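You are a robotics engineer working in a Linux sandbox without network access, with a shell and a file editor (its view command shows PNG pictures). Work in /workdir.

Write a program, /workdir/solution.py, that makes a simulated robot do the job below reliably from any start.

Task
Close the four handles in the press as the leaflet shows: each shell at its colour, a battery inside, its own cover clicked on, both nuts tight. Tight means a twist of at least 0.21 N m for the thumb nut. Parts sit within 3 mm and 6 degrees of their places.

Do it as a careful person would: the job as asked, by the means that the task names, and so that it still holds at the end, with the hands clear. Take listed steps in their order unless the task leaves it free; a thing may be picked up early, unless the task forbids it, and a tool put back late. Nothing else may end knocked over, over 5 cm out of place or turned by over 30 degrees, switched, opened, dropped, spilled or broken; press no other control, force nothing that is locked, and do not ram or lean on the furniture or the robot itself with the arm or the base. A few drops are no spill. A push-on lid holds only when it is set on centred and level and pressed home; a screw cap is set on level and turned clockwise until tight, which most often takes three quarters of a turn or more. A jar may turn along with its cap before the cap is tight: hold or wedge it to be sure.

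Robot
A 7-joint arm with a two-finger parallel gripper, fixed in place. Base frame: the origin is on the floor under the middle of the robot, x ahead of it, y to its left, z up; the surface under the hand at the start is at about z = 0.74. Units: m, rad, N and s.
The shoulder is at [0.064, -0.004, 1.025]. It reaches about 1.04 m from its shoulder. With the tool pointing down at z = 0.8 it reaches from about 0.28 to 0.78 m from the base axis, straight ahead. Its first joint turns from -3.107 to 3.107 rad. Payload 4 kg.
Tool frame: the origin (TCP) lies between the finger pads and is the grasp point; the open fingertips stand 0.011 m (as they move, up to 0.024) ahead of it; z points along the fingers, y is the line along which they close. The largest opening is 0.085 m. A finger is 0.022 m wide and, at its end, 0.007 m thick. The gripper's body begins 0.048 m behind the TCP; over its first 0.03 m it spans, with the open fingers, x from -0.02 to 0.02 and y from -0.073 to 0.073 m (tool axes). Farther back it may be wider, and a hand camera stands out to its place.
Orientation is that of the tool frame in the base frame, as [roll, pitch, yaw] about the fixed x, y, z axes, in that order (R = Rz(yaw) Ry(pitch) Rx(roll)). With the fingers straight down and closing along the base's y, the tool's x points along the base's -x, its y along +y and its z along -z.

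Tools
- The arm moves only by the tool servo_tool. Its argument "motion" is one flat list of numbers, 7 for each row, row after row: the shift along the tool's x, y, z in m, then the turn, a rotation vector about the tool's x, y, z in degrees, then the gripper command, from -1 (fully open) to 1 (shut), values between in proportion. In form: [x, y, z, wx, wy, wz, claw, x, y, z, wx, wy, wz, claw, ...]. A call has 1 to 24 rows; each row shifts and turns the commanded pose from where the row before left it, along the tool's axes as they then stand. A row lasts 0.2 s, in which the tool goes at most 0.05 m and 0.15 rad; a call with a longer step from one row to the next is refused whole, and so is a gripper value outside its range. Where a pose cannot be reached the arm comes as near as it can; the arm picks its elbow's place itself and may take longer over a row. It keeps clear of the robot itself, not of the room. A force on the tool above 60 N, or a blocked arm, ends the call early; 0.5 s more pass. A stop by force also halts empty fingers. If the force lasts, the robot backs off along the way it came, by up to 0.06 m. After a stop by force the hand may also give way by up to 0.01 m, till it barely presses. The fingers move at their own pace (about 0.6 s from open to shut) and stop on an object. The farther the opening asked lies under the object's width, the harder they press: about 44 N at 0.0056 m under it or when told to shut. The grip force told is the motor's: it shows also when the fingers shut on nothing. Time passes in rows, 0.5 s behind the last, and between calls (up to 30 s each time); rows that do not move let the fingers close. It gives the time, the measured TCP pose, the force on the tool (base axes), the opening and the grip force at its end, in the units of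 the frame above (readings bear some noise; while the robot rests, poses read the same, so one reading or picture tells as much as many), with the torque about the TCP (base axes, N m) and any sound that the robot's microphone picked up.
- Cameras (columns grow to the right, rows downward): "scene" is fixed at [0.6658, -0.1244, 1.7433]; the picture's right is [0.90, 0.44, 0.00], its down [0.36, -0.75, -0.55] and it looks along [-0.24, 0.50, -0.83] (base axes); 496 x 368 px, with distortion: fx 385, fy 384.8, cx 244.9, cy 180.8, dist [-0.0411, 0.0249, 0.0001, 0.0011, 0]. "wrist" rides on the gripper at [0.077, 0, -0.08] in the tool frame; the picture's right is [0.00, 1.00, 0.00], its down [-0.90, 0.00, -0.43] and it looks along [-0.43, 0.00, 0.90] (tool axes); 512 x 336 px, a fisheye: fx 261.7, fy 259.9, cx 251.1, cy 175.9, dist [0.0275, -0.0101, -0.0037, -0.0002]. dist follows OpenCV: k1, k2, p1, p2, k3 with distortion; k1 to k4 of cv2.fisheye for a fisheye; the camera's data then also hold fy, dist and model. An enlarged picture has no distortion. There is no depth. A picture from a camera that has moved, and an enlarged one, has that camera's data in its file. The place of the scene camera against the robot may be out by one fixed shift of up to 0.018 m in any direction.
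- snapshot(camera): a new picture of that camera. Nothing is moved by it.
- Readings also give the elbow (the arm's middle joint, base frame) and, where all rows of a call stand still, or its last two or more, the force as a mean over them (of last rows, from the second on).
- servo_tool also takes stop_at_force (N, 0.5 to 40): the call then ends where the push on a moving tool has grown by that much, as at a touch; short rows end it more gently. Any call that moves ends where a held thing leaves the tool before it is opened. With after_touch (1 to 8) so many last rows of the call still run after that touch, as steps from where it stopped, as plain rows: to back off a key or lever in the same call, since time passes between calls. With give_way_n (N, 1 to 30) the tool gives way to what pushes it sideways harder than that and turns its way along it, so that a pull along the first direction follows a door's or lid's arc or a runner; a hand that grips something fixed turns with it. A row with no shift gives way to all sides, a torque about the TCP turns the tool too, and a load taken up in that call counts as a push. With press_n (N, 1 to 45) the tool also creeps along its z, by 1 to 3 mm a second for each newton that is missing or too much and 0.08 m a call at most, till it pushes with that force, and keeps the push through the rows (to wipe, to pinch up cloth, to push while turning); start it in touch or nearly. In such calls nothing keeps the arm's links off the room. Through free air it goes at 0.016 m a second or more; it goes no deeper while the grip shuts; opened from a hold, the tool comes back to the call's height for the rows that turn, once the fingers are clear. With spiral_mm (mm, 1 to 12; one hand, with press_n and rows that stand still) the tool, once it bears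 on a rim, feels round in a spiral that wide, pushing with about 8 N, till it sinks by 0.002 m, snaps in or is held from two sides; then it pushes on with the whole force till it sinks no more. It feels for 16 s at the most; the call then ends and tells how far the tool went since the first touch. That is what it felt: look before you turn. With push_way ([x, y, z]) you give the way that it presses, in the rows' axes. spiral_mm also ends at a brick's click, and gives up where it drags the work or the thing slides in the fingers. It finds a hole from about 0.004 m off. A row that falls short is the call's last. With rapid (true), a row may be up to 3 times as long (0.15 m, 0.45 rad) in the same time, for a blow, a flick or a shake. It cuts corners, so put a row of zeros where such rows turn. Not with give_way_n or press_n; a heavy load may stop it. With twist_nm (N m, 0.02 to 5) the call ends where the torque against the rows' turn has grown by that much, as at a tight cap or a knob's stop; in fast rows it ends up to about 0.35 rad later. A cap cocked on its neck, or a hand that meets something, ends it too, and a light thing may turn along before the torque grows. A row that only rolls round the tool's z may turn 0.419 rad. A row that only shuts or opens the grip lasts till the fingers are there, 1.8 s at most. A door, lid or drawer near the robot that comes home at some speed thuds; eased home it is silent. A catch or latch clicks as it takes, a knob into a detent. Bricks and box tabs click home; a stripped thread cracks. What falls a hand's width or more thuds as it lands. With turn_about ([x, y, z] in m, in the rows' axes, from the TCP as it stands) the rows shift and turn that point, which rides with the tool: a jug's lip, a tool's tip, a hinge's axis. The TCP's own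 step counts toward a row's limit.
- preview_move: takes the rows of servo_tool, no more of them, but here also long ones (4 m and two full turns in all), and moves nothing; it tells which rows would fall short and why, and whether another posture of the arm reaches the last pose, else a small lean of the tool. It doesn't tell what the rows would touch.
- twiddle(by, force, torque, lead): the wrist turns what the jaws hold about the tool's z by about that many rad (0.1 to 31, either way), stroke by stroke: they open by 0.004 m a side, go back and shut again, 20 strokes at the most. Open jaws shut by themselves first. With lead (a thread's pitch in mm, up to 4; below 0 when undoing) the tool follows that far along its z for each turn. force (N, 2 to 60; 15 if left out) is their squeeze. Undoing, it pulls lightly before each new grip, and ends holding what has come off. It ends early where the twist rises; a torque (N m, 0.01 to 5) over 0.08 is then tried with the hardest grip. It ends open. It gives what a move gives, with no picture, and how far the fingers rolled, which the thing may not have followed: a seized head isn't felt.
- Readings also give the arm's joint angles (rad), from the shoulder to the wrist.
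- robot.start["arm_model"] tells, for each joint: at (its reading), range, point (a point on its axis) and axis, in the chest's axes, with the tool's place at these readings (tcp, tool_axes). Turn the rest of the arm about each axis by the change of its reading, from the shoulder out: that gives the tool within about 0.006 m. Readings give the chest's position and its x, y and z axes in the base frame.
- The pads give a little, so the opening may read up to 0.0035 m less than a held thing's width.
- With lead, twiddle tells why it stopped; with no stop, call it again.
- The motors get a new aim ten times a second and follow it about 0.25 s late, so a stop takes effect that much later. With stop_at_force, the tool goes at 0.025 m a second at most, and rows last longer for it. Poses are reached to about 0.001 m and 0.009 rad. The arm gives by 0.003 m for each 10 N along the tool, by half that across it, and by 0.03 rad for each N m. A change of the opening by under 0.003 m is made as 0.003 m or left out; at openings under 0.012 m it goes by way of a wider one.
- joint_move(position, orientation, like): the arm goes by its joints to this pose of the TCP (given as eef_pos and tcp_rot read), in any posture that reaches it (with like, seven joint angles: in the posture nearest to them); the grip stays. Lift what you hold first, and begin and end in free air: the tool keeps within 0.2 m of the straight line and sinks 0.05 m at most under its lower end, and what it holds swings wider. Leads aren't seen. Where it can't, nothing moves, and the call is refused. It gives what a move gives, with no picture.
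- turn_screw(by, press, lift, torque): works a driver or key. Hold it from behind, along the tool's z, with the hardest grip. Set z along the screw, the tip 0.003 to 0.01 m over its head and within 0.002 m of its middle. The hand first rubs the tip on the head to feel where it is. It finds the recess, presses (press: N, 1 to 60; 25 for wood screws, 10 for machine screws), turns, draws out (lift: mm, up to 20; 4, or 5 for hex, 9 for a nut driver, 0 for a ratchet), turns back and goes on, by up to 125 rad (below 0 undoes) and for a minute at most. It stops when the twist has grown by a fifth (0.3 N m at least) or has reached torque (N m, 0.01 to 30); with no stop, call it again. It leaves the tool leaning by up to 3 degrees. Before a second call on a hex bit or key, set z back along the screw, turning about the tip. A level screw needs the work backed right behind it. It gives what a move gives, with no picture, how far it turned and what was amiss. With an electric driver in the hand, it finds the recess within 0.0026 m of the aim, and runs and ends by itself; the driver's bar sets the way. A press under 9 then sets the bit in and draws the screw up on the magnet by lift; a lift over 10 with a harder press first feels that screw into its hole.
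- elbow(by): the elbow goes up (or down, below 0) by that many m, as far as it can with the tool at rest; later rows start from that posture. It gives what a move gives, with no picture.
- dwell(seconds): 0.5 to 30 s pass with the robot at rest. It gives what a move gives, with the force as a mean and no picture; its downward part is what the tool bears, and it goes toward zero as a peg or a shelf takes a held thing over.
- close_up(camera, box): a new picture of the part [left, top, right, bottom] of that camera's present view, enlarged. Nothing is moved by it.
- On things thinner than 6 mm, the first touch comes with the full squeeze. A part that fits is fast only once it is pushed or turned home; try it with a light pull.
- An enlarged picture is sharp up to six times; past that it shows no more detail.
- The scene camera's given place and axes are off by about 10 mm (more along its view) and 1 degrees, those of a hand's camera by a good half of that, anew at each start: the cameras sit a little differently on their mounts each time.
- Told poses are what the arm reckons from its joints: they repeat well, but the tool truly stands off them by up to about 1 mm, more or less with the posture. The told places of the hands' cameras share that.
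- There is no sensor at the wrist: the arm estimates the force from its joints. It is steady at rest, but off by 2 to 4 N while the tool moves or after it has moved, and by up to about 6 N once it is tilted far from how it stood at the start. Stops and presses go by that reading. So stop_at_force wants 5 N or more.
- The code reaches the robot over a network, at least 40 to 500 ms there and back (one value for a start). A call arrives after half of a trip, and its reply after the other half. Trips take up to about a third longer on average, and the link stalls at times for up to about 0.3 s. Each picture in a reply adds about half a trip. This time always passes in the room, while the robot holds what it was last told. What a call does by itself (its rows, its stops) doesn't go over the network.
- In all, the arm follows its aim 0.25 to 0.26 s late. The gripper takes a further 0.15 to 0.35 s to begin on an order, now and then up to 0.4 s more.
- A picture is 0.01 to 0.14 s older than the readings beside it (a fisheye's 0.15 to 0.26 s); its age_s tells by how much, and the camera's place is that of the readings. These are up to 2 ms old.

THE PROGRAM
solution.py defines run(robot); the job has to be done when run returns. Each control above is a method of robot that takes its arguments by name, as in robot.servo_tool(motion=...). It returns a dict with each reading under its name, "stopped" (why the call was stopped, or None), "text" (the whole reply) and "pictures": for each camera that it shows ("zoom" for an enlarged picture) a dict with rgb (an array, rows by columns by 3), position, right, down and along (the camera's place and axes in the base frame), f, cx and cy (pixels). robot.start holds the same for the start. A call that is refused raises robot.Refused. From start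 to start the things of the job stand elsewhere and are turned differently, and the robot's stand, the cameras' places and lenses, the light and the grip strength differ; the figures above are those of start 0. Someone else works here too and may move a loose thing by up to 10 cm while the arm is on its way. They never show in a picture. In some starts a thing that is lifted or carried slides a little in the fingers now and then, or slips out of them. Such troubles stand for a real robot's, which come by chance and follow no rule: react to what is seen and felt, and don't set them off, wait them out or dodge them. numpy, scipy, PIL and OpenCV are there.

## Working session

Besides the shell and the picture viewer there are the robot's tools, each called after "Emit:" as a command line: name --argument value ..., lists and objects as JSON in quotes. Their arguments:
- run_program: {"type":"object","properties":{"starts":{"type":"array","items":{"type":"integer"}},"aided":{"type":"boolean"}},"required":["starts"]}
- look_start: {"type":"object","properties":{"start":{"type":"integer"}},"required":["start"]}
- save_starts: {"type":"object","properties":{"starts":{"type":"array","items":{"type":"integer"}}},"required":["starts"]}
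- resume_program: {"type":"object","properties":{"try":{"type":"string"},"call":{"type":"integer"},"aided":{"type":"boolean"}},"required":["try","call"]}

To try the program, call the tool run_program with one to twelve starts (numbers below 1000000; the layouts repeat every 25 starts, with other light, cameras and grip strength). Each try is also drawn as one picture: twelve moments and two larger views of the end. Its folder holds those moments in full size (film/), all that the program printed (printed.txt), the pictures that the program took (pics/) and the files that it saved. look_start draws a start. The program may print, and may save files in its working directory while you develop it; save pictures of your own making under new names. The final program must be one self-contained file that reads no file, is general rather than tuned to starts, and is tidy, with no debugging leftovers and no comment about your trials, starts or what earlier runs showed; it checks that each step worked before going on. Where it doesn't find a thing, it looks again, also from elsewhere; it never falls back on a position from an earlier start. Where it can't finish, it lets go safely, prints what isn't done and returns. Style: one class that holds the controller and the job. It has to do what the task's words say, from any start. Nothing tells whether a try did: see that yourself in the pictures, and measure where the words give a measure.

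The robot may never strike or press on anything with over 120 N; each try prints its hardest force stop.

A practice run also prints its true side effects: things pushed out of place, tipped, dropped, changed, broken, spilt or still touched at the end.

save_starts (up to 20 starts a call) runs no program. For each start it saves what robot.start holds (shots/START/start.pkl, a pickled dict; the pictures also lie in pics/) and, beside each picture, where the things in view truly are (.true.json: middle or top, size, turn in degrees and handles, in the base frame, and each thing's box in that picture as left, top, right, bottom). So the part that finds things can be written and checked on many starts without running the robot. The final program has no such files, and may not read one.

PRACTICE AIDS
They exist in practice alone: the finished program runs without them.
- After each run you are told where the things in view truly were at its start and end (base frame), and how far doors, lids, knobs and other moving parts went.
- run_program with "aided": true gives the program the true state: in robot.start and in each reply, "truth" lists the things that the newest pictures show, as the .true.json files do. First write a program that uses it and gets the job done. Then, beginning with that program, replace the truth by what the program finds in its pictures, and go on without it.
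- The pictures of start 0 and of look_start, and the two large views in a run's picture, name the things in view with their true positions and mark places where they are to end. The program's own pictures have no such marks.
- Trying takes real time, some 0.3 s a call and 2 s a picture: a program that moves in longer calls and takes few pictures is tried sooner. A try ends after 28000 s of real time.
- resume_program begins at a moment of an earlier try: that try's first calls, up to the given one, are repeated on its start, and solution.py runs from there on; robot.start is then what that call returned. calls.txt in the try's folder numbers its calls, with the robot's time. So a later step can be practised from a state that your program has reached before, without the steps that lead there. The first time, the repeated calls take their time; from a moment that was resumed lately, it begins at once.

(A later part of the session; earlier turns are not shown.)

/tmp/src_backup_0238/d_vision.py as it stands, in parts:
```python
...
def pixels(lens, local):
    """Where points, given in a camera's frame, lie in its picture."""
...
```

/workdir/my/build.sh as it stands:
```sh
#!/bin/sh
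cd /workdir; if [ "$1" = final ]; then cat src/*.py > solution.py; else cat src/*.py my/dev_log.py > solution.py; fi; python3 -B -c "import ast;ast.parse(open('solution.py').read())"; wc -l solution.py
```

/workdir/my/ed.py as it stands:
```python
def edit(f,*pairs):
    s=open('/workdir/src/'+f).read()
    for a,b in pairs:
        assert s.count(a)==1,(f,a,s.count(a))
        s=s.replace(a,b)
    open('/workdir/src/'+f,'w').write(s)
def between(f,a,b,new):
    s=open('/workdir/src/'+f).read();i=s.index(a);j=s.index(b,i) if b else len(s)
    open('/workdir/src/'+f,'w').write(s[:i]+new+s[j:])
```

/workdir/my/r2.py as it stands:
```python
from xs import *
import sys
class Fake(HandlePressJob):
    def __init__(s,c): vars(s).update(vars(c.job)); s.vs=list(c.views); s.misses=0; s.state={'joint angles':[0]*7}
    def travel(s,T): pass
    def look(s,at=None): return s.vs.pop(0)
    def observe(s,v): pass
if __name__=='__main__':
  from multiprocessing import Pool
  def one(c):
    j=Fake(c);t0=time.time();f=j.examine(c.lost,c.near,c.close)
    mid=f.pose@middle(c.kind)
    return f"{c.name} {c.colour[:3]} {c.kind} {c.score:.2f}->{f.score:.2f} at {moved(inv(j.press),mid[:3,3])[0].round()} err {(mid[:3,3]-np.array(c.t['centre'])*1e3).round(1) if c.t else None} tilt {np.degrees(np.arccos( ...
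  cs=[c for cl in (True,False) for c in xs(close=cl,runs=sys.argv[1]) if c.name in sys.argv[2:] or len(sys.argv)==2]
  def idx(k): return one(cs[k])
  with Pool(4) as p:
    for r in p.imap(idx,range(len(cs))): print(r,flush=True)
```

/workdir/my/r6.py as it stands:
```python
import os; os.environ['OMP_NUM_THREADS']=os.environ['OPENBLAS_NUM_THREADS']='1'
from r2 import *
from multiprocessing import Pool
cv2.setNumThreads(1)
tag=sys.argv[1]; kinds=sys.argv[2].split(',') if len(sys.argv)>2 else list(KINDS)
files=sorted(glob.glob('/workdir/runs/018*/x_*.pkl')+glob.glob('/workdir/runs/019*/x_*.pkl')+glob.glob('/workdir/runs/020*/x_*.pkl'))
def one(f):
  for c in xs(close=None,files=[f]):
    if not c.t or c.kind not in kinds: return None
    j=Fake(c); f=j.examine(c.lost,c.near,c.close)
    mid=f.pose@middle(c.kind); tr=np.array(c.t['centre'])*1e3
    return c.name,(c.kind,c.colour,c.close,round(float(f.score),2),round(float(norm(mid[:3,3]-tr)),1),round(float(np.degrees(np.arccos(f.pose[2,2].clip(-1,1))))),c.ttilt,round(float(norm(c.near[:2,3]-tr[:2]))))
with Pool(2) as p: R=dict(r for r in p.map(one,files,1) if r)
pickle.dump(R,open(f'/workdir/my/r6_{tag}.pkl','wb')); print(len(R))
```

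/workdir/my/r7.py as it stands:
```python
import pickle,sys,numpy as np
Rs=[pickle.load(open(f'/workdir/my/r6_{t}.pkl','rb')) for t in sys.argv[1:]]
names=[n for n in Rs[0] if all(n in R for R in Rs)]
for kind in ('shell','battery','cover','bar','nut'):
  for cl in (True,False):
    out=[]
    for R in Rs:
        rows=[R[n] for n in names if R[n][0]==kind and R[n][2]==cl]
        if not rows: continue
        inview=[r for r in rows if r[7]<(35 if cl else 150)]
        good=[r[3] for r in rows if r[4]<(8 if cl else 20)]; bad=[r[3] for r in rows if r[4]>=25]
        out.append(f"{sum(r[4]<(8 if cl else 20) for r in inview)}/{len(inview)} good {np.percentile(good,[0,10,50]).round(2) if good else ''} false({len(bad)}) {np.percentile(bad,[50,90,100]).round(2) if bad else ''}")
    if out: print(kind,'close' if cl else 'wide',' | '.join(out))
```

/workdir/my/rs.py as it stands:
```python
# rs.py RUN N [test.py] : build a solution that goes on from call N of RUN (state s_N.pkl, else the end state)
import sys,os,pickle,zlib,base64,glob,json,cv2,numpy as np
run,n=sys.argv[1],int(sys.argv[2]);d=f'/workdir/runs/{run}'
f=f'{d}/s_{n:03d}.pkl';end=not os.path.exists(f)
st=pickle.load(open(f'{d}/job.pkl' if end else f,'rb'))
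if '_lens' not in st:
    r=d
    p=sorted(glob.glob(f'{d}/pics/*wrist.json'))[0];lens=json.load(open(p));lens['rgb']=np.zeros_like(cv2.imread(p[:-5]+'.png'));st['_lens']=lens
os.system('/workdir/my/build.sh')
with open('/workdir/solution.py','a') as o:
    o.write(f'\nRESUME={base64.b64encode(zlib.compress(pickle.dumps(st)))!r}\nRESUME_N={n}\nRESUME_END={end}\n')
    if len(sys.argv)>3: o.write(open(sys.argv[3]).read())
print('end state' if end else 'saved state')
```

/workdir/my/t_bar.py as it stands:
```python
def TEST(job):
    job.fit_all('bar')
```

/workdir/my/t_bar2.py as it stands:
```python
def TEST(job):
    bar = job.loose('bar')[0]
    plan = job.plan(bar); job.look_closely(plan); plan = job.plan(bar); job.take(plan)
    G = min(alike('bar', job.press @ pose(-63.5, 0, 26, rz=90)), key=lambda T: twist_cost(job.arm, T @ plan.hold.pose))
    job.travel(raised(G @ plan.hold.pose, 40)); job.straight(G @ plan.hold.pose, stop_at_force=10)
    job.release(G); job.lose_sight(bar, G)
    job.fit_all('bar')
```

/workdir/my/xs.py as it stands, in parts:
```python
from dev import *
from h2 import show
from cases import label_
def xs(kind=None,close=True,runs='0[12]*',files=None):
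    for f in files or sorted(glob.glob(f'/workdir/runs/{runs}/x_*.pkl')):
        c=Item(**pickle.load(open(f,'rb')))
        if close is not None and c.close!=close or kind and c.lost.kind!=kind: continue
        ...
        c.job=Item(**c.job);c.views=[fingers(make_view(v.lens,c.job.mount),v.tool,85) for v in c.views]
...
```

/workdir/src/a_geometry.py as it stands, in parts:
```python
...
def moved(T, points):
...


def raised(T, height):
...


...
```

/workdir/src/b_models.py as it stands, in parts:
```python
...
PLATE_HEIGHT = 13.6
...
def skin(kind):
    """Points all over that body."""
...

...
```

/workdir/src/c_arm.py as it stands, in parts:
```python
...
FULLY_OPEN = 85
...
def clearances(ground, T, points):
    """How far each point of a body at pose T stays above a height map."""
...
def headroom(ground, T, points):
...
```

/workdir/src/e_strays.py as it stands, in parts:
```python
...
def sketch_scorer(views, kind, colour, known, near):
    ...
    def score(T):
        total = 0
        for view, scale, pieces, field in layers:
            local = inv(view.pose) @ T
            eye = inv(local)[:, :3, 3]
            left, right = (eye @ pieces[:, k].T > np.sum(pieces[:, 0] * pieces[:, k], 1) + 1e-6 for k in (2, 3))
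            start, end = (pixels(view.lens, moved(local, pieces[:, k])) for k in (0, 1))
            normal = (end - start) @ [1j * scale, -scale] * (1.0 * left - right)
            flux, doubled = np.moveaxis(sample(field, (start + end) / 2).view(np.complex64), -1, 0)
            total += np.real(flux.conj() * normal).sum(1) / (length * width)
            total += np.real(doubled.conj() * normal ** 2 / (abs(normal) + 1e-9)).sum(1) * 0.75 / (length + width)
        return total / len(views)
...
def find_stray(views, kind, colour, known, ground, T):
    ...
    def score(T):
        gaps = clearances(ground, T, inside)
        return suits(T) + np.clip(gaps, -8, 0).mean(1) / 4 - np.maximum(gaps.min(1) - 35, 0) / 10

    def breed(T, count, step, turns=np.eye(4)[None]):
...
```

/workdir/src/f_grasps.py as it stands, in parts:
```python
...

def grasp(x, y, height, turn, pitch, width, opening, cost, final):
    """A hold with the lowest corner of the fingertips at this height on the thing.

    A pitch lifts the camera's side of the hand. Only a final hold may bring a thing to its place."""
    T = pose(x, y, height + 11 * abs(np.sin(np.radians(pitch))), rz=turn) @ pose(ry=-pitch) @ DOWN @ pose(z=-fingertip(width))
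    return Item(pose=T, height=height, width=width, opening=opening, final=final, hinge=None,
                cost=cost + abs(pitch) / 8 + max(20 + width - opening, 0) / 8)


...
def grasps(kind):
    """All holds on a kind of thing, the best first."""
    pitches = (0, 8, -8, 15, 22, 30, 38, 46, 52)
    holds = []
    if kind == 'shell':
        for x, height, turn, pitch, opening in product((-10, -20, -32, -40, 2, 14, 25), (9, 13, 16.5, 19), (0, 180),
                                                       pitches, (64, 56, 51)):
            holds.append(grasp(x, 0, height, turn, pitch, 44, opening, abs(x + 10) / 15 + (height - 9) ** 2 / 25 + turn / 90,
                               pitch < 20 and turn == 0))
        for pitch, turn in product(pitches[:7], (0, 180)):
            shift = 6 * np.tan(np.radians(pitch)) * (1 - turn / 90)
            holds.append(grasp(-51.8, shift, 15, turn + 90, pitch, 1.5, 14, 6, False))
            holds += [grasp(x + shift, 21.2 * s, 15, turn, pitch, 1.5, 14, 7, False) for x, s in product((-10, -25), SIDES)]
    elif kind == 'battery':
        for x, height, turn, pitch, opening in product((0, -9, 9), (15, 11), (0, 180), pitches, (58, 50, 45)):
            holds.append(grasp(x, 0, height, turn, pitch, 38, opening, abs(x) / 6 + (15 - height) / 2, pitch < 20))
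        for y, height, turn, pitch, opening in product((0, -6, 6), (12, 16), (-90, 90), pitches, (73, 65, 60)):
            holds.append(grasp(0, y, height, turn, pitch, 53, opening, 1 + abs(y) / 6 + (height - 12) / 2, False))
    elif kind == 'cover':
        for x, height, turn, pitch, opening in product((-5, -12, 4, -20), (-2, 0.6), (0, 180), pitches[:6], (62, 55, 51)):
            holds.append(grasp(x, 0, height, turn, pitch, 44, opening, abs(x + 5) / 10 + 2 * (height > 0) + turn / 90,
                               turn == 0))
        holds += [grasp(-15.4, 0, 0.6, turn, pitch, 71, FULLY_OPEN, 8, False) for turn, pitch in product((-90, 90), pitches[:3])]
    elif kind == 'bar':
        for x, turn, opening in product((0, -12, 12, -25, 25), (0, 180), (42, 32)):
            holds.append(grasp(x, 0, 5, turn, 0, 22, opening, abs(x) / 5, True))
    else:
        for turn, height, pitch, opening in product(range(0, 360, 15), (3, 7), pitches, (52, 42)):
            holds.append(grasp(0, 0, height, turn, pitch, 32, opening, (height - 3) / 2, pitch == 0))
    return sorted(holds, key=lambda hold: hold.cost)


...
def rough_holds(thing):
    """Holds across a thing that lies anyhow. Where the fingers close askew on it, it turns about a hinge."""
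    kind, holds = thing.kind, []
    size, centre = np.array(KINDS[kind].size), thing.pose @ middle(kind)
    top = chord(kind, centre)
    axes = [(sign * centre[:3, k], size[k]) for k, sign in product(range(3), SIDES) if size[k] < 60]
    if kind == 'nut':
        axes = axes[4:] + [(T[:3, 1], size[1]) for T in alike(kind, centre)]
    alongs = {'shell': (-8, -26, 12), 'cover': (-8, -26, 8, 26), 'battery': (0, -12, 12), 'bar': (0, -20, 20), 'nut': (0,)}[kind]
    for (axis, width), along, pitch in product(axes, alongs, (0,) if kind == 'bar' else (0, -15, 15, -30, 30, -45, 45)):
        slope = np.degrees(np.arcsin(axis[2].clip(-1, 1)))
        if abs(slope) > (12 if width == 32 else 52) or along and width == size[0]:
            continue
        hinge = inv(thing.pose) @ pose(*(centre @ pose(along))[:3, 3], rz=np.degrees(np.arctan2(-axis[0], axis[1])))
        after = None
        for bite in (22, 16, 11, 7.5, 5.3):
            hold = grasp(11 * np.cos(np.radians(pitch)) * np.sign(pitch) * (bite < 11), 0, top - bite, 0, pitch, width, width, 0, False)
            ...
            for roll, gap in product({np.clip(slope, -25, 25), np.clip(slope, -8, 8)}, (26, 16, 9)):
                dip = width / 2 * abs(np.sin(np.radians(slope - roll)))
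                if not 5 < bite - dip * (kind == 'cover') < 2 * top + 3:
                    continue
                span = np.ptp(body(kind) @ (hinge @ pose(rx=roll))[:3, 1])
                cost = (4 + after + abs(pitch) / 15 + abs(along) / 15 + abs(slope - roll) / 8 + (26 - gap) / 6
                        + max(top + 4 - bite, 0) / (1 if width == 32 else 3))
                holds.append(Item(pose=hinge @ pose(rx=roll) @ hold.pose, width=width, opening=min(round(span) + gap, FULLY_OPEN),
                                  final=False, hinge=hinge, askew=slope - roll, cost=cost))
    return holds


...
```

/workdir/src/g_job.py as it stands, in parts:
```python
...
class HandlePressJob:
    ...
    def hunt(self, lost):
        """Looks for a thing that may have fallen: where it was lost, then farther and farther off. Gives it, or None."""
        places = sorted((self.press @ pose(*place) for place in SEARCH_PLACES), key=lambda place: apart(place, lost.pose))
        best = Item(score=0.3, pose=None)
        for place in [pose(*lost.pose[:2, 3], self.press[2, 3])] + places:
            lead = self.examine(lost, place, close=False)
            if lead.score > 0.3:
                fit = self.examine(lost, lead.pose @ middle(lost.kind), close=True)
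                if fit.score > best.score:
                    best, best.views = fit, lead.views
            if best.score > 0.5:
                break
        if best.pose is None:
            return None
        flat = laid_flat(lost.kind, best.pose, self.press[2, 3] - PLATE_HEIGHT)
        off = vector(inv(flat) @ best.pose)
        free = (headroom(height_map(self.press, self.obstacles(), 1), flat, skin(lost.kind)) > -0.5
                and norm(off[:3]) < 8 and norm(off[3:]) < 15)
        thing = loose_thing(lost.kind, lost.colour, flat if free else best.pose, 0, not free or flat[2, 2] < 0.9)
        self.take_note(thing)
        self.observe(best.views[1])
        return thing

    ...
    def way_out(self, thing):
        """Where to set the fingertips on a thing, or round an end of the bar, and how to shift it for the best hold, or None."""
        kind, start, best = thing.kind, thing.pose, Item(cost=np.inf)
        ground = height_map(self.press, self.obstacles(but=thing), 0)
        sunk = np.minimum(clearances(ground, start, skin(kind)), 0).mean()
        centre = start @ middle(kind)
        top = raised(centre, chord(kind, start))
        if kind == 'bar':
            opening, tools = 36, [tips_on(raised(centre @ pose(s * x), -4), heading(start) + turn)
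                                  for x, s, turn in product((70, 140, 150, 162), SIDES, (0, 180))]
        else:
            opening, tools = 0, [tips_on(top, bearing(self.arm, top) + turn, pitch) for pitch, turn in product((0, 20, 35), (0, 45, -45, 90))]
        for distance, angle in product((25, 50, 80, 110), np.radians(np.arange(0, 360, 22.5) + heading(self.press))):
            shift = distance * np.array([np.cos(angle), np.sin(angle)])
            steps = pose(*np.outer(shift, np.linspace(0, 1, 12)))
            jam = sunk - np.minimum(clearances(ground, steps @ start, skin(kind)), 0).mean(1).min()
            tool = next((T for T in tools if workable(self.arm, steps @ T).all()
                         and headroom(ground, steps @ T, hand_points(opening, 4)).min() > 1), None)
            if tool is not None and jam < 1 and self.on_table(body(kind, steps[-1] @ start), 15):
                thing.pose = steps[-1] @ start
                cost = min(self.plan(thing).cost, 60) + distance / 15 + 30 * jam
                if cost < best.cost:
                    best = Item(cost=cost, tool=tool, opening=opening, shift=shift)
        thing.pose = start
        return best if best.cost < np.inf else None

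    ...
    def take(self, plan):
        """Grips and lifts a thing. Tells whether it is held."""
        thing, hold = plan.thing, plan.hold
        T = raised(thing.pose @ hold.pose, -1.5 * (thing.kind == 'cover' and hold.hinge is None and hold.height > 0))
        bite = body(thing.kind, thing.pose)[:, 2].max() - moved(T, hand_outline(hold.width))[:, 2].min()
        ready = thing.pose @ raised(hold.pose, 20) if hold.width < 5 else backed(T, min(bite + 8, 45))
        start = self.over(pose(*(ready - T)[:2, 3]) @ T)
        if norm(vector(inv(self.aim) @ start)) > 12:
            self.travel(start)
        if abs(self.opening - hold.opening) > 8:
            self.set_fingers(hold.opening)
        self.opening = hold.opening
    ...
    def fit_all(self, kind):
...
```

Emit:
resume_program --try "024_start111" --call 271 --aided true

```text
start 111: the program ran to its end; ended at 787 s after 63 calls; force stops 0; side effects: none; picture: runs/026_start111/film.png
truly, at the start (base frame, m): pink handle shell middle [0.325, 0.623, 0.754], turned -150.0 degrees; battery pack middle [0.279, 0.383, 0.752], turned 57.0 degrees; green handle shell middle [0.144, 0.491, 0.754], turned -103.0 degrees; battery pack middle [0.33, 0.33, 0.752], turned 54.0 degrees; yellow handle shell middle [0.218, 0.671, 0.754], turned 32.0 degrees; battery pack middle [0.366, 0.26, 0.752], turned 75.0 degrees; blue handle shell middle [0.032, 0.621, 0.754], turned 110.0 degrees; battery pack middle [0.486, 0.202, 0.752], turned 3.0 degrees; clamp bar middle [0.292, 0.244, 0.748], turned -45.0 degrees; pink handle cover middle [0.627, 0.088, 0.756], turned 44.0 degrees; green handle cover middle [0.731, 0.187, 0.756], turned 44.0 degrees; yellow handle cover middle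 [0.575, 0.143, 0.756], turned 44.0 degrees; blue handle cover middle [0.679, 0.242, 0.756], turned 44.0 degrees; thumb nut middle [0.073, 0.696, 0.748], turned -52.0 degrees; thumb nut middle [0.713, 0.033, 0.748], turned 94.0 degrees; cover rest middle [0.654, 0.166, 0.746], turned -46.0 degrees
truly, at the end (base frame, m): pink handle shell middle [0.38, 0.487, 0.767], turned 45.0 degrees; green handle shell middle [0.431, 0.438, 0.767], turned 45.0 degrees; yellow handle shell middle [0.48, 0.388, 0.767], turned 45.0 degrees; blue handle shell middle [0.529, 0.339, 0.767], turned 45.0 degrees; clamp bar middle [0.385, 0.344, 0.748], turned -45.0 degrees; pink handle cover middle [0.379, 0.486, 0.784], turned 45.0 degrees; green handle cover middle [0.43, 0.437, 0.784], turned 45.0 degrees; yellow handle cover middle [0.479, 0.387, 0.784], turned 45.0 degrees; blue handle cover middle [0.528, 0.338, 0.784], turned 45.0 degrees; thumb nut middle [0.073, 0.696, 0.748], turned -52.0 degrees; thumb nut middle [0.713, 0.033, 0.748], turned 94.0 degrees; cover rest middle [0.654, 0.166, 0.746], turned -46.0 degrees; leaflet middle [0.685, 0.535, 0.873], turned -34.0 degrees
Traceback (most recent call last):
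  File "solution.py", line 2001, in run
    try: TEST(job) if 'TEST' in globals() else job.run()
         ~~~~^^^^^
  File "solution.py", line 2018, in TEST
    job.fit_all('bar')
    ~~~~~~~~~~~^^^^^^^
  File "solution.py", line 1988, in g
    _dump(self, f's_{_S.n:03d}.pkl'); return f(self, *a, **k)
                                             ~^^^^^^^^^^^^^^^
  File "solution.py", line 1831, in fit_all
    raise RuntimeError(f'no hold was found on a {kind}')
RuntimeError: no hold was found on a bar
```

```bash
cd /workdir/my; ./ev 026_start111; grep -A9 "< way_out" ../runs/026_start111/log.txt | cut -c1-150 | head -24;  grep "inspect\|< sits\|Trace" ../runs/026_start111/log.txt
```

```text
271 <red bar [-225.6 -4.1 -13.6 0. 0. 89.7]> hold=[0. 0. 28.9 -0. 0. 0. ] 5 w=22 open=42 goal=True cost=0.6)
293 EXAMINE close red bar score=3.68 [-71.5 -5.2 152.3] tilt=119 TRUE err [-1. -6. 144.3] tilt 0
293 <red bar tumbled [-76.9 -10.3 156.4 -50.3 -35. 108.2]> hold=[13.7 14. 7.1 42.9 105.2 98.2] rough w=17 open=61 goal=False cost=23.5)
301 < take False (0.1s)
313 EXAMINE close red bar score=1.10 [-63.9 5.1 14.1] tilt=75 TRUE err [-2.9 6.7 6.1] tilt 0
313 < plan noplan (0.1s)
313 < way_out way [-17.7 -17.7] [-63.6 155.1 34.7 -0. -0. -90.1] cost=24.6 (5.8s)
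332 EXAMINE close red bar score=3.64 [-80.5 5.8 145.6] tilt=138 TRUE err [2.9 11.4 151.6] tilt 0
332 < plan noplan (0.0s)
332 < way_out None (1.2s)
332 Traceback (most recent call last):
 313  735.7   < way_out way [-17.7 -17.7] [-63.6 155.1  34.7  -0.   -0.  -90.1] cost=24.6 (5.8s)
 314  748.1   . servo 8  [-63.9 154.7  94.4  -0.2  -0.2 -90.2] w=35.9 F=[ 0.4  0.4 -1. ] q3=0.41 q56=-0.3,1.0 q7=-1.64
 315  749.5   . servo 3  [-64.1 154.7  54.4  -0.3  -0.2 -90.2] w=35.9 F=[ 0.9  0.5 -0.2] q3=0.39 q56=-0.4,0.9 q7=-1.62
 316  751.0   . servo 3 {'stop_at_force': 10} [-63.7 154.1  34.4  -0.2  -0.2 -90.2] w=35.9 F=[-0.1  0.6  0.4] q3=0.38 q56=-0.4,0.8 q7=-1.61
 317  752.7   . servo 3  [-63.8 154.2  34.6  -0.2  -0.2 -90.2] w=22.0 F=[-0.3  0.5  1. ] q3=0.38 q56=-0.4,0.8 q7=-1.61
 318  754.5   . servo 3 {'stop_at_force': 25} [-88.8 154.6  37.2  -0.2   0.1 -90.2] w=22.0 F=[ 0.9  0.1 -1.9] q3=0.37 q56=-0.4,0.8 q7=-1.60
 319  756.2   . servo 3  [-88.9 154.8  37.6  -0.2  -0.  -90.3] w=35.5 F=[ 0.8  0.4 -0.4] q3=0.37 q56=-0.4,0.8 q7=-1.61
 320  758.2   . servo 6  [-88.9 155.1  83.1  -0.2  -0.  -90.3] w=35.5 F=[ 0.2  0.7 -1.3] q3=0.40 q56=-0.3,0.9 q7=-1.64
 320  758.2   forget <red bar gone tumbled [-55.6   5.1  11.9  75.4   0.2 -90.1]>
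 320  758.2 < drag_out True (5.9s)
--
 332  786.7   < way_out None (1.2s)
 332  786.7 < drag_out False (1.2s)
 332  786.7 Traceback (most recent call last):
  File "solution.py", line 2001, in run
    try: TEST(job) if 'TEST' in globals() else job.run()
         ~~~~^^^^^
  File "solution.py", line 2018, in TEST
    job.fit_all('bar')
    ~~~~~~~~~~~^^^^^^^
  File "solution.py", line 1988, in g
 332  786.7 Traceback (most recent call last):
```

```bash
cd /workdir/my; python3 - <<'E'
from ed import *
edit('e_strays.py',
("""            start, end = (pixels(view.lens, moved(local, pieces[:, k])) for k in (0, 1))
""","""            start, end = (pixels(view.lens, moved(local, pieces[:, k])).clip(0, np.subtract(field.shape[1::-1], 1)) for k in (0, 1))
"""))
E
python3 r2.py '026*' ; python3 r2.py '024_start104' 24s104_551;  python3 r2.py '021_start102' 21s102_652 21s102_632
```

```text
26s111_293 red bar 3.68->2.47 at [-52. -20. 141.] err [ 23.4  -2.7 133.1] tilt 42/0 9s
26s111_313 red bar 1.10->1.09 at [-64.   5.  14.] err [-2.5  6.3  6.2] tilt 76/0 8s
26s111_332 red bar 3.64->2.79 at [-78.   6. 125.] err [  4.8  13.3 130.7] tilt 118/0 9s
26s111_287 red bar 1.27->1.26 at [-64.   4.  14.] err [-2.1  5.7  5.6] tilt 75/0 16s
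26s111_307 red bar 1.32->1.32 at [-64.   6.  14.] err [-3.4  7.3  6.1] tilt 80/0 13s
26s111_326 red bar 1.34->1.33 at [-88.   5.  -0.] err [-2.2  5.6  5.6] tilt 30/0 13s
24s104_551 red bar 1.09->1.06 at [-64. -12.  14.] err [ 6.5 -3.7  6.5] tilt 76/0 4s
21s102_632 red bar 1.33->1.37 at [-101.   -4.   29.] err [-0.7 -1.2  0.2] tilt 13/12 4s
21s102_652 red bar 1.35->1.40 at [-102.   -2.   28.] err [-0.9 -1.1 -1.1] tilt 13/12 4s
```

```bash
cd /workdir/my; python3 - <<'E'
from ed import *
edit('e_strays.py',
("""        gaps = clearances(ground, T, inside)
        return suits(T) + np.clip(gaps, -8, 0).mean(1) / 4 - np.maximum(gaps.min(1) - 35, 0) / 10
""","""        gaps, height = clearances(ground, T, inside), (T @ centre)[:, 2, 3] - ground.frame[2, 3]
        return suits(T) + np.clip(gaps, -8, 0).mean(1) / 4 - np.maximum(np.maximum(gaps.min(1) - 35, height - 70), 0) / 10
"""))
E
python3 r2.py '026*' 26s111_293 26s111_332; python3 r6.py new2 > r6.out 2>&1 &
cd /workdir/my; python3 rs.py 024_start111 269 t_bar2.py
```

```text
26s111_293 red bar 3.68->1.09 at [-64.   4.  14.] err [-2.5  6.2  6.1] tilt 76/0 5s
26s111_332 red bar 3.64->1.13 at [-88.   3.  -1.] err [-0.7  4.   5.4] tilt 29/0 5s
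2007 solution.py
saved state
```

Emit:
resume_program --try "024_start111" --call 271 --aided true

```text
start 111: the program ran to its end; ended at 749 s after 44 calls; force stops 0; side effects: none; picture: runs/027_start111/film.png
truly, at the start (base frame, m): pink handle shell middle [0.325, 0.623, 0.754], turned -150.0 degrees; battery pack middle [0.279, 0.383, 0.752], turned 57.0 degrees; green handle shell middle [0.144, 0.491, 0.754], turned -103.0 degrees; battery pack middle [0.33, 0.33, 0.752], turned 54.0 degrees; yellow handle shell middle [0.218, 0.671, 0.754], turned 32.0 degrees; battery pack middle [0.366, 0.26, 0.752], turned 75.0 degrees; blue handle shell middle [0.032, 0.621, 0.754], turned 110.0 degrees; battery pack middle [0.486, 0.202, 0.752], turned 3.0 degrees; clamp bar middle [0.292, 0.244, 0.748], turned -45.0 degrees; pink handle cover middle [0.627, 0.088, 0.756], turned 44.0 degrees; green handle cover middle [0.731, 0.187, 0.756], turned 44.0 degrees; yellow handle cover middle [0.575, 0.143, 0.756], turned 44.0 degrees; blue handle cover middle [0.679, 0.242, 0.756], turned 44.0 degrees; thumb nut middle [0.073, 0.696, 0.748], turned -52.0 degrees; thumb nut middle [0.713, 0.033, 0.748], turned 94.0 degrees; cover rest middle [0.654, 0.166, 0.746], turned -46.0 degrees
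truly, at the end (base frame, m): pink handle shell middle [0.38, 0.487, 0.767], turned 45.0 degrees; green handle shell middle [0.431, 0.438, 0.767], turned 45.0 degrees; yellow handle shell middle [0.48, 0.388, 0.767], turned 45.0 degrees; blue handle shell middle [0.529, 0.339, 0.767], turned 45.0 degrees; clamp bar middle [0.381, 0.341, 0.748], turned -45.0 degrees; pink handle cover middle [0.379, 0.486, 0.784], turned 45.0 degrees; green handle cover middle [0.43, 0.437, 0.784], turned 45.0 degrees; yellow handle cover middle [0.479, 0.387, 0.784], turned 45.0 degrees; blue handle cover middle [0.528, 0.338, 0.784], turned 45.0 degrees; thumb nut middle [0.073, 0.696, 0.748], turned -52.0 degrees; thumb nut middle [0.713, 0.033, 0.748], turned 94.0 degrees; cover rest middle [0.654, 0.166, 0.746], turned -46.0 degrees; leaflet middle [0.685, 0.535, 0.873], turned -34.0 degrees
Traceback (most recent call last):
  File "solution.py", line 2001, in run
    try: TEST(job) if 'TEST' in globals() else job.run()
         ~~~~^^^^^
  File "solution.py", line 2018, in TEST
    job.fit_all('bar')
    ~~~~~~~~~~~^^^^^^^
  File "solution.py", line 1988, in g
    _dump(self, f's_{_S.n:03d}.pkl'); return f(self, *a, **k)
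                                             ~^^^^^^^^^^^^^^^
  File "solution.py", line 1831, in fit_all
    raise RuntimeError(f'no hold was found on a {kind}')
RuntimeError: no hold was found on a bar
```

```bash
cd /workdir/my; ./ev 027_start111;  grep "inspect\|< sits\|Trace" ../runs/027_start111/log.txt; cat r6.out
```

```text
271 <red bar [-225.6 -4.1 -13.6 0. 0. 89.7]> hold=[0. 0. 28.9 -0. 0. 0. ] 5 w=22 open=42 goal=True cost=0.6)
293 EXAMINE close red bar score=1.20 [-68. 3.5 13.5] tilt=76 TRUE err [-2.6 4.6 5.5] tilt 0
293 < plan noplan (0.1s)
293 < way_out way [-17.7 -17.7] [-68.8 153.5 34. -0. 0. -89.7] cost=23.9 (7.0s)
313 EXAMINE close red bar score=1.17 [-93.5 -0.2 -5.8] tilt=4 TRUE err [1.9 1. 0.2] tilt 0
313 < plan noplan (0.1s)
313 < way_out None (1.5s)
313 Traceback (most recent call last):
 313  748.2 Traceback (most recent call last):
```

```bash
cd /workdir/my; python3 - <<'E'
from ed import *
edit('f_grasps.py',
("def grasp(x, y, height, turn, pitch, width, opening, cost, final):","def grasp(x, y, height, turn, pitch, width, opening, cost, final, scrapes=False):"),
("""    A pitch lifts the camera's side of the hand. Only a final hold may bring a thing to its place.\"\"\"
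""","""    A pitch lifts the camera's side of the hand. Only a final hold may bring a thing to its place.
    In one that scrapes, the fingertips bear lightly on the table or the plate as they shut.\"\"\"
"""),
("final=final, hinge=None,","final=final, scrapes=scrapes, hinge=None,"),
("""                               turn == 0))
        holds += [grasp(-15.4, 0, 0.6, turn, pitch, 71, FULLY_OPEN, 8, False) for turn, pitch in product((-90, 90), pitches[:3])]
""","""                               turn == 0, height > 0))
        holds += [grasp(-15.4, 0, 0.6, turn, pitch, 71, FULLY_OPEN, 8, False, True) for turn, pitch in product((-90, 90), pitches[:3])]
"""),
("""            holds.append(grasp(x, 0, 5, turn, 0, 22, opening, abs(x) / 5, True))
""","""            holds.append(grasp(x, 0, 5, turn, 0, 22, opening, abs(x) / 5, True))
            holds.append(grasp(x, 0, PLATE_HEIGHT + 0.8, turn, 0, 22, opening, abs(x) / 5 + 12, False, True))
"""),
("final=False, hinge=hinge, askew","final=False, scrapes=False, hinge=hinge, askew"))
edit('g_job.py',
("-1.5 * (thing.kind == 'cover' and hold.hinge is None and hold.height > 0))","-1.5 * hold.scrapes)"),
("""                thing.pose = steps[-1] @ start
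""","""                thing.pose = steps[-1] @ start
                thing.pose = raised(thing.pose, -max(headroom(ground, thing.pose, skin(kind)), 0))
"""))
E
python3 rs.py 027_start111 301 t_bar.py; ls ../runs/027_start111/s_*; tail -3 ../runs/027_start111/calls.txt; cat r6.out
```

```text
2010 solution.py
saved state
../runs/027_start111/s_281.pkl
../runs/027_start111/s_301.pkl
313 743.6 s snapshot
314 748.2 s servo_tool
315 748.4 s snapshot
```

Emit:
resume_program --try "027_start111" --call 303 --aided true

```text
start 111: the program ran to its end; ended at 824 s after 43 calls; force stops 0; side effects: none; picture: runs/028_start111/film.png
truly, at the start (base frame, m): pink handle shell middle [0.325, 0.623, 0.754], turned -150.0 degrees; battery pack middle [0.279, 0.383, 0.752], turned 57.0 degrees; green handle shell middle [0.144, 0.491, 0.754], turned -103.0 degrees; battery pack middle [0.33, 0.33, 0.752], turned 54.0 degrees; yellow handle shell middle [0.218, 0.671, 0.754], turned 32.0 degrees; battery pack middle [0.366, 0.26, 0.752], turned 75.0 degrees; blue handle shell middle [0.032, 0.621, 0.754], turned 110.0 degrees; battery pack middle [0.486, 0.202, 0.752], turned 3.0 degrees; clamp bar middle [0.292, 0.244, 0.748], turned -45.0 degrees; pink handle cover middle [0.627, 0.088, 0.756], turned 44.0 degrees; green handle cover middle [0.731, 0.187, 0.756], turned 44.0 degrees; yellow handle cover middle [0.575, 0.143, 0.756], turned 44.0 degrees; blue handle cover middle [0.679, 0.242, 0.756], turned 44.0 degrees; thumb nut middle [0.073, 0.696, 0.748], turned -52.0 degrees; thumb nut middle [0.713, 0.033, 0.748], turned 94.0 degrees; cover rest middle [0.654, 0.166, 0.746], turned -46.0 degrees
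truly, at the end (base frame, m): pink handle shell middle [0.38, 0.487, 0.767], turned 45.0 degrees; green handle shell middle [0.431, 0.438, 0.767], turned 45.0 degrees; yellow handle shell middle [0.48, 0.388, 0.767], turned 45.0 degrees; blue handle shell middle [0.529, 0.339, 0.767], turned 45.0 degrees; clamp bar middle [0.446, 0.403, 0.796], turned -45.0 degrees; pink handle cover middle [0.379, 0.486, 0.784], turned 45.0 degrees; green handle cover middle [0.43, 0.437, 0.784], turned 45.0 degrees; yellow handle cover middle [0.479, 0.387, 0.784], turned 45.0 degrees; blue handle cover middle [0.528, 0.338, 0.784], turned 45.0 degrees; thumb nut middle [0.073, 0.696, 0.748], turned -52.0 degrees; thumb nut middle [0.713, 0.033, 0.748], turned 94.0 degrees; leaflet middle [0.685, 0.535, 0.873], turned -34.0 degrees; cover rest middle [0.654, 0.166, 0.746], turned -46.0 degrees
```

```bash
cd /workdir/my; ./ev 028_start111;  grep "inspect\|< sits\|Trace" ../runs/028_start111/log.txt; W=140 ./lg 028_start111 314 326; cat r6.out; python3 r7.py new new2
```

```text
313 EXAMINE close red bar score=1.19 [-93.6 0.3 -5.8] tilt=4 TRUE err [1.5 1.3 0.2] tilt 0
316 <red bar [-94.4 1. -13.6 0. -0. 90. ]> hold=[0. 0. 38.3 -0. 0. 0. ] 14.4 w=22 open=42 goal=False cost=18.6)
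323 free_spot (array([-139.7, 39.6, 25.6, 0.2, -0. , 75. ]), 'lying', array([-140. , 40. , -13.6, 0. , 0. , 75. ]), 'up', np.float64(1.0), 'drop', 0, np.True_) (0.6s)
330 <red bar [-139.2 39.5 -13.6 0. -0. 75.1]> hold=[0. 0. 28.9 -0. 0. 0. ] 5 w=22 open=42 goal=True cost=0.4)
 344  824.0       inspect bar [ 0.   0.7 -2.   0.  -0.7  0.1] share=1.00 shown=0.61 (0.1s)
 344  824.0     < sits True (0.1s)
 314 757.5 . servo 24 [-93.6 71.3 88.4 -0.1 -0.6 73. ] w=56.0 F=[ 0.1 0.7 -1.5] q3=-0.19 q56=0.1,0.8 q7=0.98
 315 759.2 . servo 5 [-93.6 80.6 84.9 -0.4 0.3 89.9] w=56.0 F=[-0.1 0.5 -0.7] q3=-0.27 q56=0.2,0.8 q7=1.18
 316 759.2 observe (1.0s) {'shell': 0, 'battery': 0, 'cover': 0, 'bar': 1, 'nut': 2}
 317 762.6 . servo 6 [-93.4 1.1 84. -0.4 0.3 89.9] w=56.0 F=[ 1.2 1.3 -1. ] q3=-0.28 q56=0.2,0.8 q7=1.33
 318 764.3 . servo 3 [-93.4 1.2 84. -0.4 0.3 89.9] w=42.0 F=[ 1.1 1.1 -0.8] q3=-0.28 q56=0.2,0.8 q7=1.33
 319 765.9 . servo 4 [-93.9 0.8 35.8 -0.2 0.2 90.3] w=42.0 F=[ 0.7 -0.1 0.4] q3=-0.23 q56=0.3,0.7 q7=1.33
 320 767.0 . servo 2 {'stop_at_force': 12} [-93.9 0.6 23.7 -0.1 0.3 90.3] w=42.0 F=[0.8 0.3 0.1] q3=-0.23 q56=0.3,0.7 q7=1.32
 321 768.8 . servo 3 [-93.7 0.6 24.1 -0.2 0.3 90.3] w=22.0 F=[-0.2 0.1 0.8] q3=-0.23 q56=0.3,0.7 q7=1.32
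 322 770.4 . servo 4 [-93.9 0.8 59.3 -0.2 0.2 90.1] w=22.0 F=[ 0.4 1.1 -2.3] q3=-0.25 q56=0.2,0.7 q7=1.33
 322 770.4 < take True (0.1s)
 322 770.4 > set_aside
 323 770.4 in_hand True change [ 0. 0.3 0. -0.2 0. -0. ] vs plan [ 0.3 0.3 -0.9 -0.2 0. -0. ] share=0.93 shown=0.36 (0.1s)
 323 770.4 free_spot (array([-139.7, 39.6, 25.6, 0.2, -0. , 75. ]), 'lying', array([-140. , 40. , -13.6, 0. , 0. , 75. ]), 'up', np.float64(
 324 773.8 . servo 7 [-138.9 39.1 55.8 0.2 0. 75.2] w=22.0 F=[ 1.2 1.4 -3.6] q3=-0.19 q56=0.2,0.7 q7=1.03
 325 775.1 . servo 3 [-139.1 39.6 45.5 -0.2 0.2 75.2] w=22.0 F=[ 1.1 1.1 -3.8] q3=-0.18 q56=0.2,0.6 q7=1.02
 326 776.8 . servo 3 {'stop_at_force': 7} [-139. 39.1 24.2 -0.2 0.2 75.2] w=22.0 F=[ 1.8 1.1 -1.9] q3=-0.16 q56=0.2,0.6 q7=1.00Traceback (most recent call last):
  File "/workdir/my/r7.py", line 2, in <module>
    Rs=[pickle.load(open(f'/workdir/my/r6_{t}.pkl','rb')) for t in sys.argv[1:]]
                    ~~~~^^^^^^^^^^^^^^^^^^^^^^^^^^^^^^^^
FileNotFoundError: [Errno 2] No such file or directory: '/workdir/my/r6_new2.pkl'
```

```bash
cd /workdir/my; cat > t_cov.py <<'E'
def TEST(job):
    job.fit_all('cover')
E
python3 rs.py 024_start106 278 t_cov.py; ps aux | grep r6.py | head -3
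```

```text
2010 solution.py
saved state
```

Emit:
resume_program --try "024_start106" --call 281 --aided true

```text
start 106: the program ran to its end; ended at 1271 s after 284 calls; force stops 1, the hardest at 89 N; side effects: none; picture: runs/029_start106/film.png
truly, at the start (base frame, m): pink handle shell middle [0.303, 0.492, 0.754], turned 34.0 degrees; battery pack middle [0.065, 0.606, 0.752], turned 161.0 degrees; green handle shell middle [0.252, 0.349, 0.754], turned 174.0 degrees; battery pack middle [0.332, 0.265, 0.752], turned 58.0 degrees; yellow handle shell middle [0.226, 0.629, 0.754], turned 17.0 degrees; battery pack middle [0.414, 0.212, 0.752], turned -69.0 degrees; blue handle shell middle [0.08, 0.476, 0.754], turned 60.0 degrees; battery pack middle [0.478, 0.13, 0.752], turned -36.0 degrees; clamp bar middle [0.349, 0.132, 0.748], turned -44.0 degrees; pink handle cover middle [0.603, 0.01, 0.756], turned 49.0 degrees; green handle cover middle [0.697, 0.12, 0.756], turned 49.0 degrees; yellow handle cover middle [0.546, 0.06, 0.756], turned 49.0 degrees; blue handle cover middle [0.64, 0.169, 0.756], turned 49.0 degrees; thumb nut middle [0.316, 0.686, 0.748], turned -178.0 degrees; thumb nut middle [0.805, 0.03, 0.748], turned -57.0 degrees; cover rest middle [0.622, 0.091, 0.746], turned -41.0 degrees
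truly, at the end (base frame, m): pink handle shell middle [0.381, 0.415, 0.767], turned 45.0 degrees; green handle shell middle [0.43, 0.367, 0.767], turned 45.0 degrees; yellow handle shell middle [0.48, 0.318, 0.767], turned 45.0 degrees; blue handle shell middle [0.529, 0.268, 0.767], turned 45.0 degrees; clamp bar middle [0.349, 0.132, 0.748], turned -44.0 degrees; pink handle cover middle [0.38, 0.415, 0.784], turned 45.0 degrees; green handle cover middle [0.429, 0.366, 0.784], turned 45.0 degrees; yellow handle cover middle [0.479, 0.317, 0.784], turned 45.0 degrees; blue handle cover middle [0.528, 0.267, 0.784], turned 45.0 degrees; thumb nut middle [0.316, 0.686, 0.748], turned -178.0 degrees; thumb nut middle [0.805, 0.03, 0.748], turned -57.0 degrees; cover rest middle [0.622, 0.091, 0.746], turned -41.0 degrees; leaflet middle [0.586, 0.535, 0.873], turned -34.0 degrees
```

```bash
cd /workdir/my; ./ev 029_start106; cat r6.out; python3 r7.py new new2
```

```text
290 EXAMINE close green cover score=0.43 [-1.1 -139.5 26. ] tilt=60 TRUE err [1.4 -4. 1.3] tilt 113
308 EXAMINE close green cover score=0.45 [-1.4 -138.2 25.2] tilt=118 TRUE err [0.3 -3.2 0.4] tilt 113
344 < plan noplan (0.2s)
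344 < way_out way [-17.7 -17.7] [-5.9 -136.6 57.5 -0. -35. -19.1] cost=33.5 (0.9s)
363 EXAMINE close green cover score=0.45 [-3.2 -138.4 25.4] tilt=117 TRUE err [0.1 -2.6 0.7] tilt 113
381 EXAMINE close green cover score=0.46 [-3.5 -138.2 25.2] tilt=117 TRUE err [-0.2 -2.7 0.5] tilt 113
417 < plan noplan (0.2s)
417 < way_out way [-9.6 -23.1] [-3.5 -138.2 56. -0. 0. 25.9] cost=46.8 (0.8s)
436 EXAMINE close green cover score=0.40 [-5.8 -139.6 29.3] tilt=111 TRUE err [0.1 -3.3 4.6] tilt 112
448 EXAMINE close green cover score=0.43 [-5.9 -139.2 29. ] tilt=111 TRUE err [-0.2 -3.2 4.2] tilt 112
460 EXAMINE close green cover score=0.44 [-5.9 -139.4 29.1] tilt=111 TRUE err [-0.1 -3.2 4.4] tilt 112
496 <green cover tumbled [-5.2 -142.1 30.2 69.1 4.4 11.7]> hold=[5.5 -27.2 3. 89.9 -4.2 -4.2] rough w=6 open=15 goal=False cost=39.7)
503 free_spot (array([11.7, 253.2, 25.7, 48.4, -6.3, 37.5]), 'lying', array([-0. , 260. , -13.6, 0. , 0. , 40.3]), 'up', np.float64(1.0), 'drop', 0, np.False_) (0.5s)
521 EXAMINE close green cover score=1.27 [7. 254. -11.1] tilt=3 TRUE err [-1.1 -0.9 -0.8] tilt 0
525 <green cover [6.5 253.1 -13.6 -0. 0. 39. ]> hold=[-5. 0. 22.3 -0. 0. 0. ] 0.6 w=44 open=62 goal=True cost=2.3)
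545 <blue cover [-140.5 -158.2 -13.6 0. 0. -61.3]> hold=[-5. 0. 22.3 -0. 0. 0. ] 0.6 w=44 open=62 goal=True cost=2.3)
405
shell close 74/74 good [0.78 0.98 1.55] false(0)  | 74/74 good [0.78 0.98 1.55] false(0) 
shell wide 74/74 good [0.72 0.99 1.42] false(0)  | 74/74 good [0.72 0.99 1.42] false(0) 
battery close 39/40 good [0.53 0.67 1.2 ] false(10) [-0.3   0.38  1.3 ] | 39/40 good [0.52 0.67 1.2 ] false(10) [-0.15  0.39  1.3 ]
battery wide 38/42 good [0.56 0.76 1.29] false(9) [0.32 0.77 1.25] | 38/42 good [0.56 0.76 1.26] false(9) [0.38 0.64 1.25]
cover close 46/46 good [0.95 0.97 1.03] false(3) [0.15 0.16 0.16] | 46/46 good [0.95 0.97 1.03] false(3) [0.15 0.16 0.16]
cover wide 49/50 good [0.52 1.04 1.23] false(12) [0.03 0.29 0.36] | 50/50 good [0.55 0.74 1.23] false(12) [0.05 0.34 0.37]
bar close 6/6 good [1.22 1.22 1.28] false(0)  | 6/6 good [1.21 1.22 1.31] false(0) 
bar wide 5/6 good [1.36 1.38 1.45] false(1) [1.33 1.33 1.33] | 6/6 good [1.35 1.38 1.47] false(0) 
nut close 11/11 good [0.98 1.09 1.7 ] false(1) [0.18 0.18 0.18] | 11/11 good [0.98 1.09 1.7 ] false(1) [0.19 0.19 0.19]
nut wide 10/11 good [0.9  1.06 1.56] false(9) [0.29 0.45 0.5 ] | 10/11 good [0.9  1.06 1.56] false(9) [0.32 0.44 0.5 ]
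```

```bash
cd /workdir/my; python3 - <<'E'
from ed import *
edit('g_job.py',("if best.score > 0.5:","if best.score > (0.5 if lost.colour == 'black' else 0.35):"))
edit('f_grasps.py',("'cover': (-8, -26, 8, 26)","'cover': (-8, -26, 8, 26, -40)"))
E
cd /workdir; my/build.sh
```

```text
2010 solution.py
```

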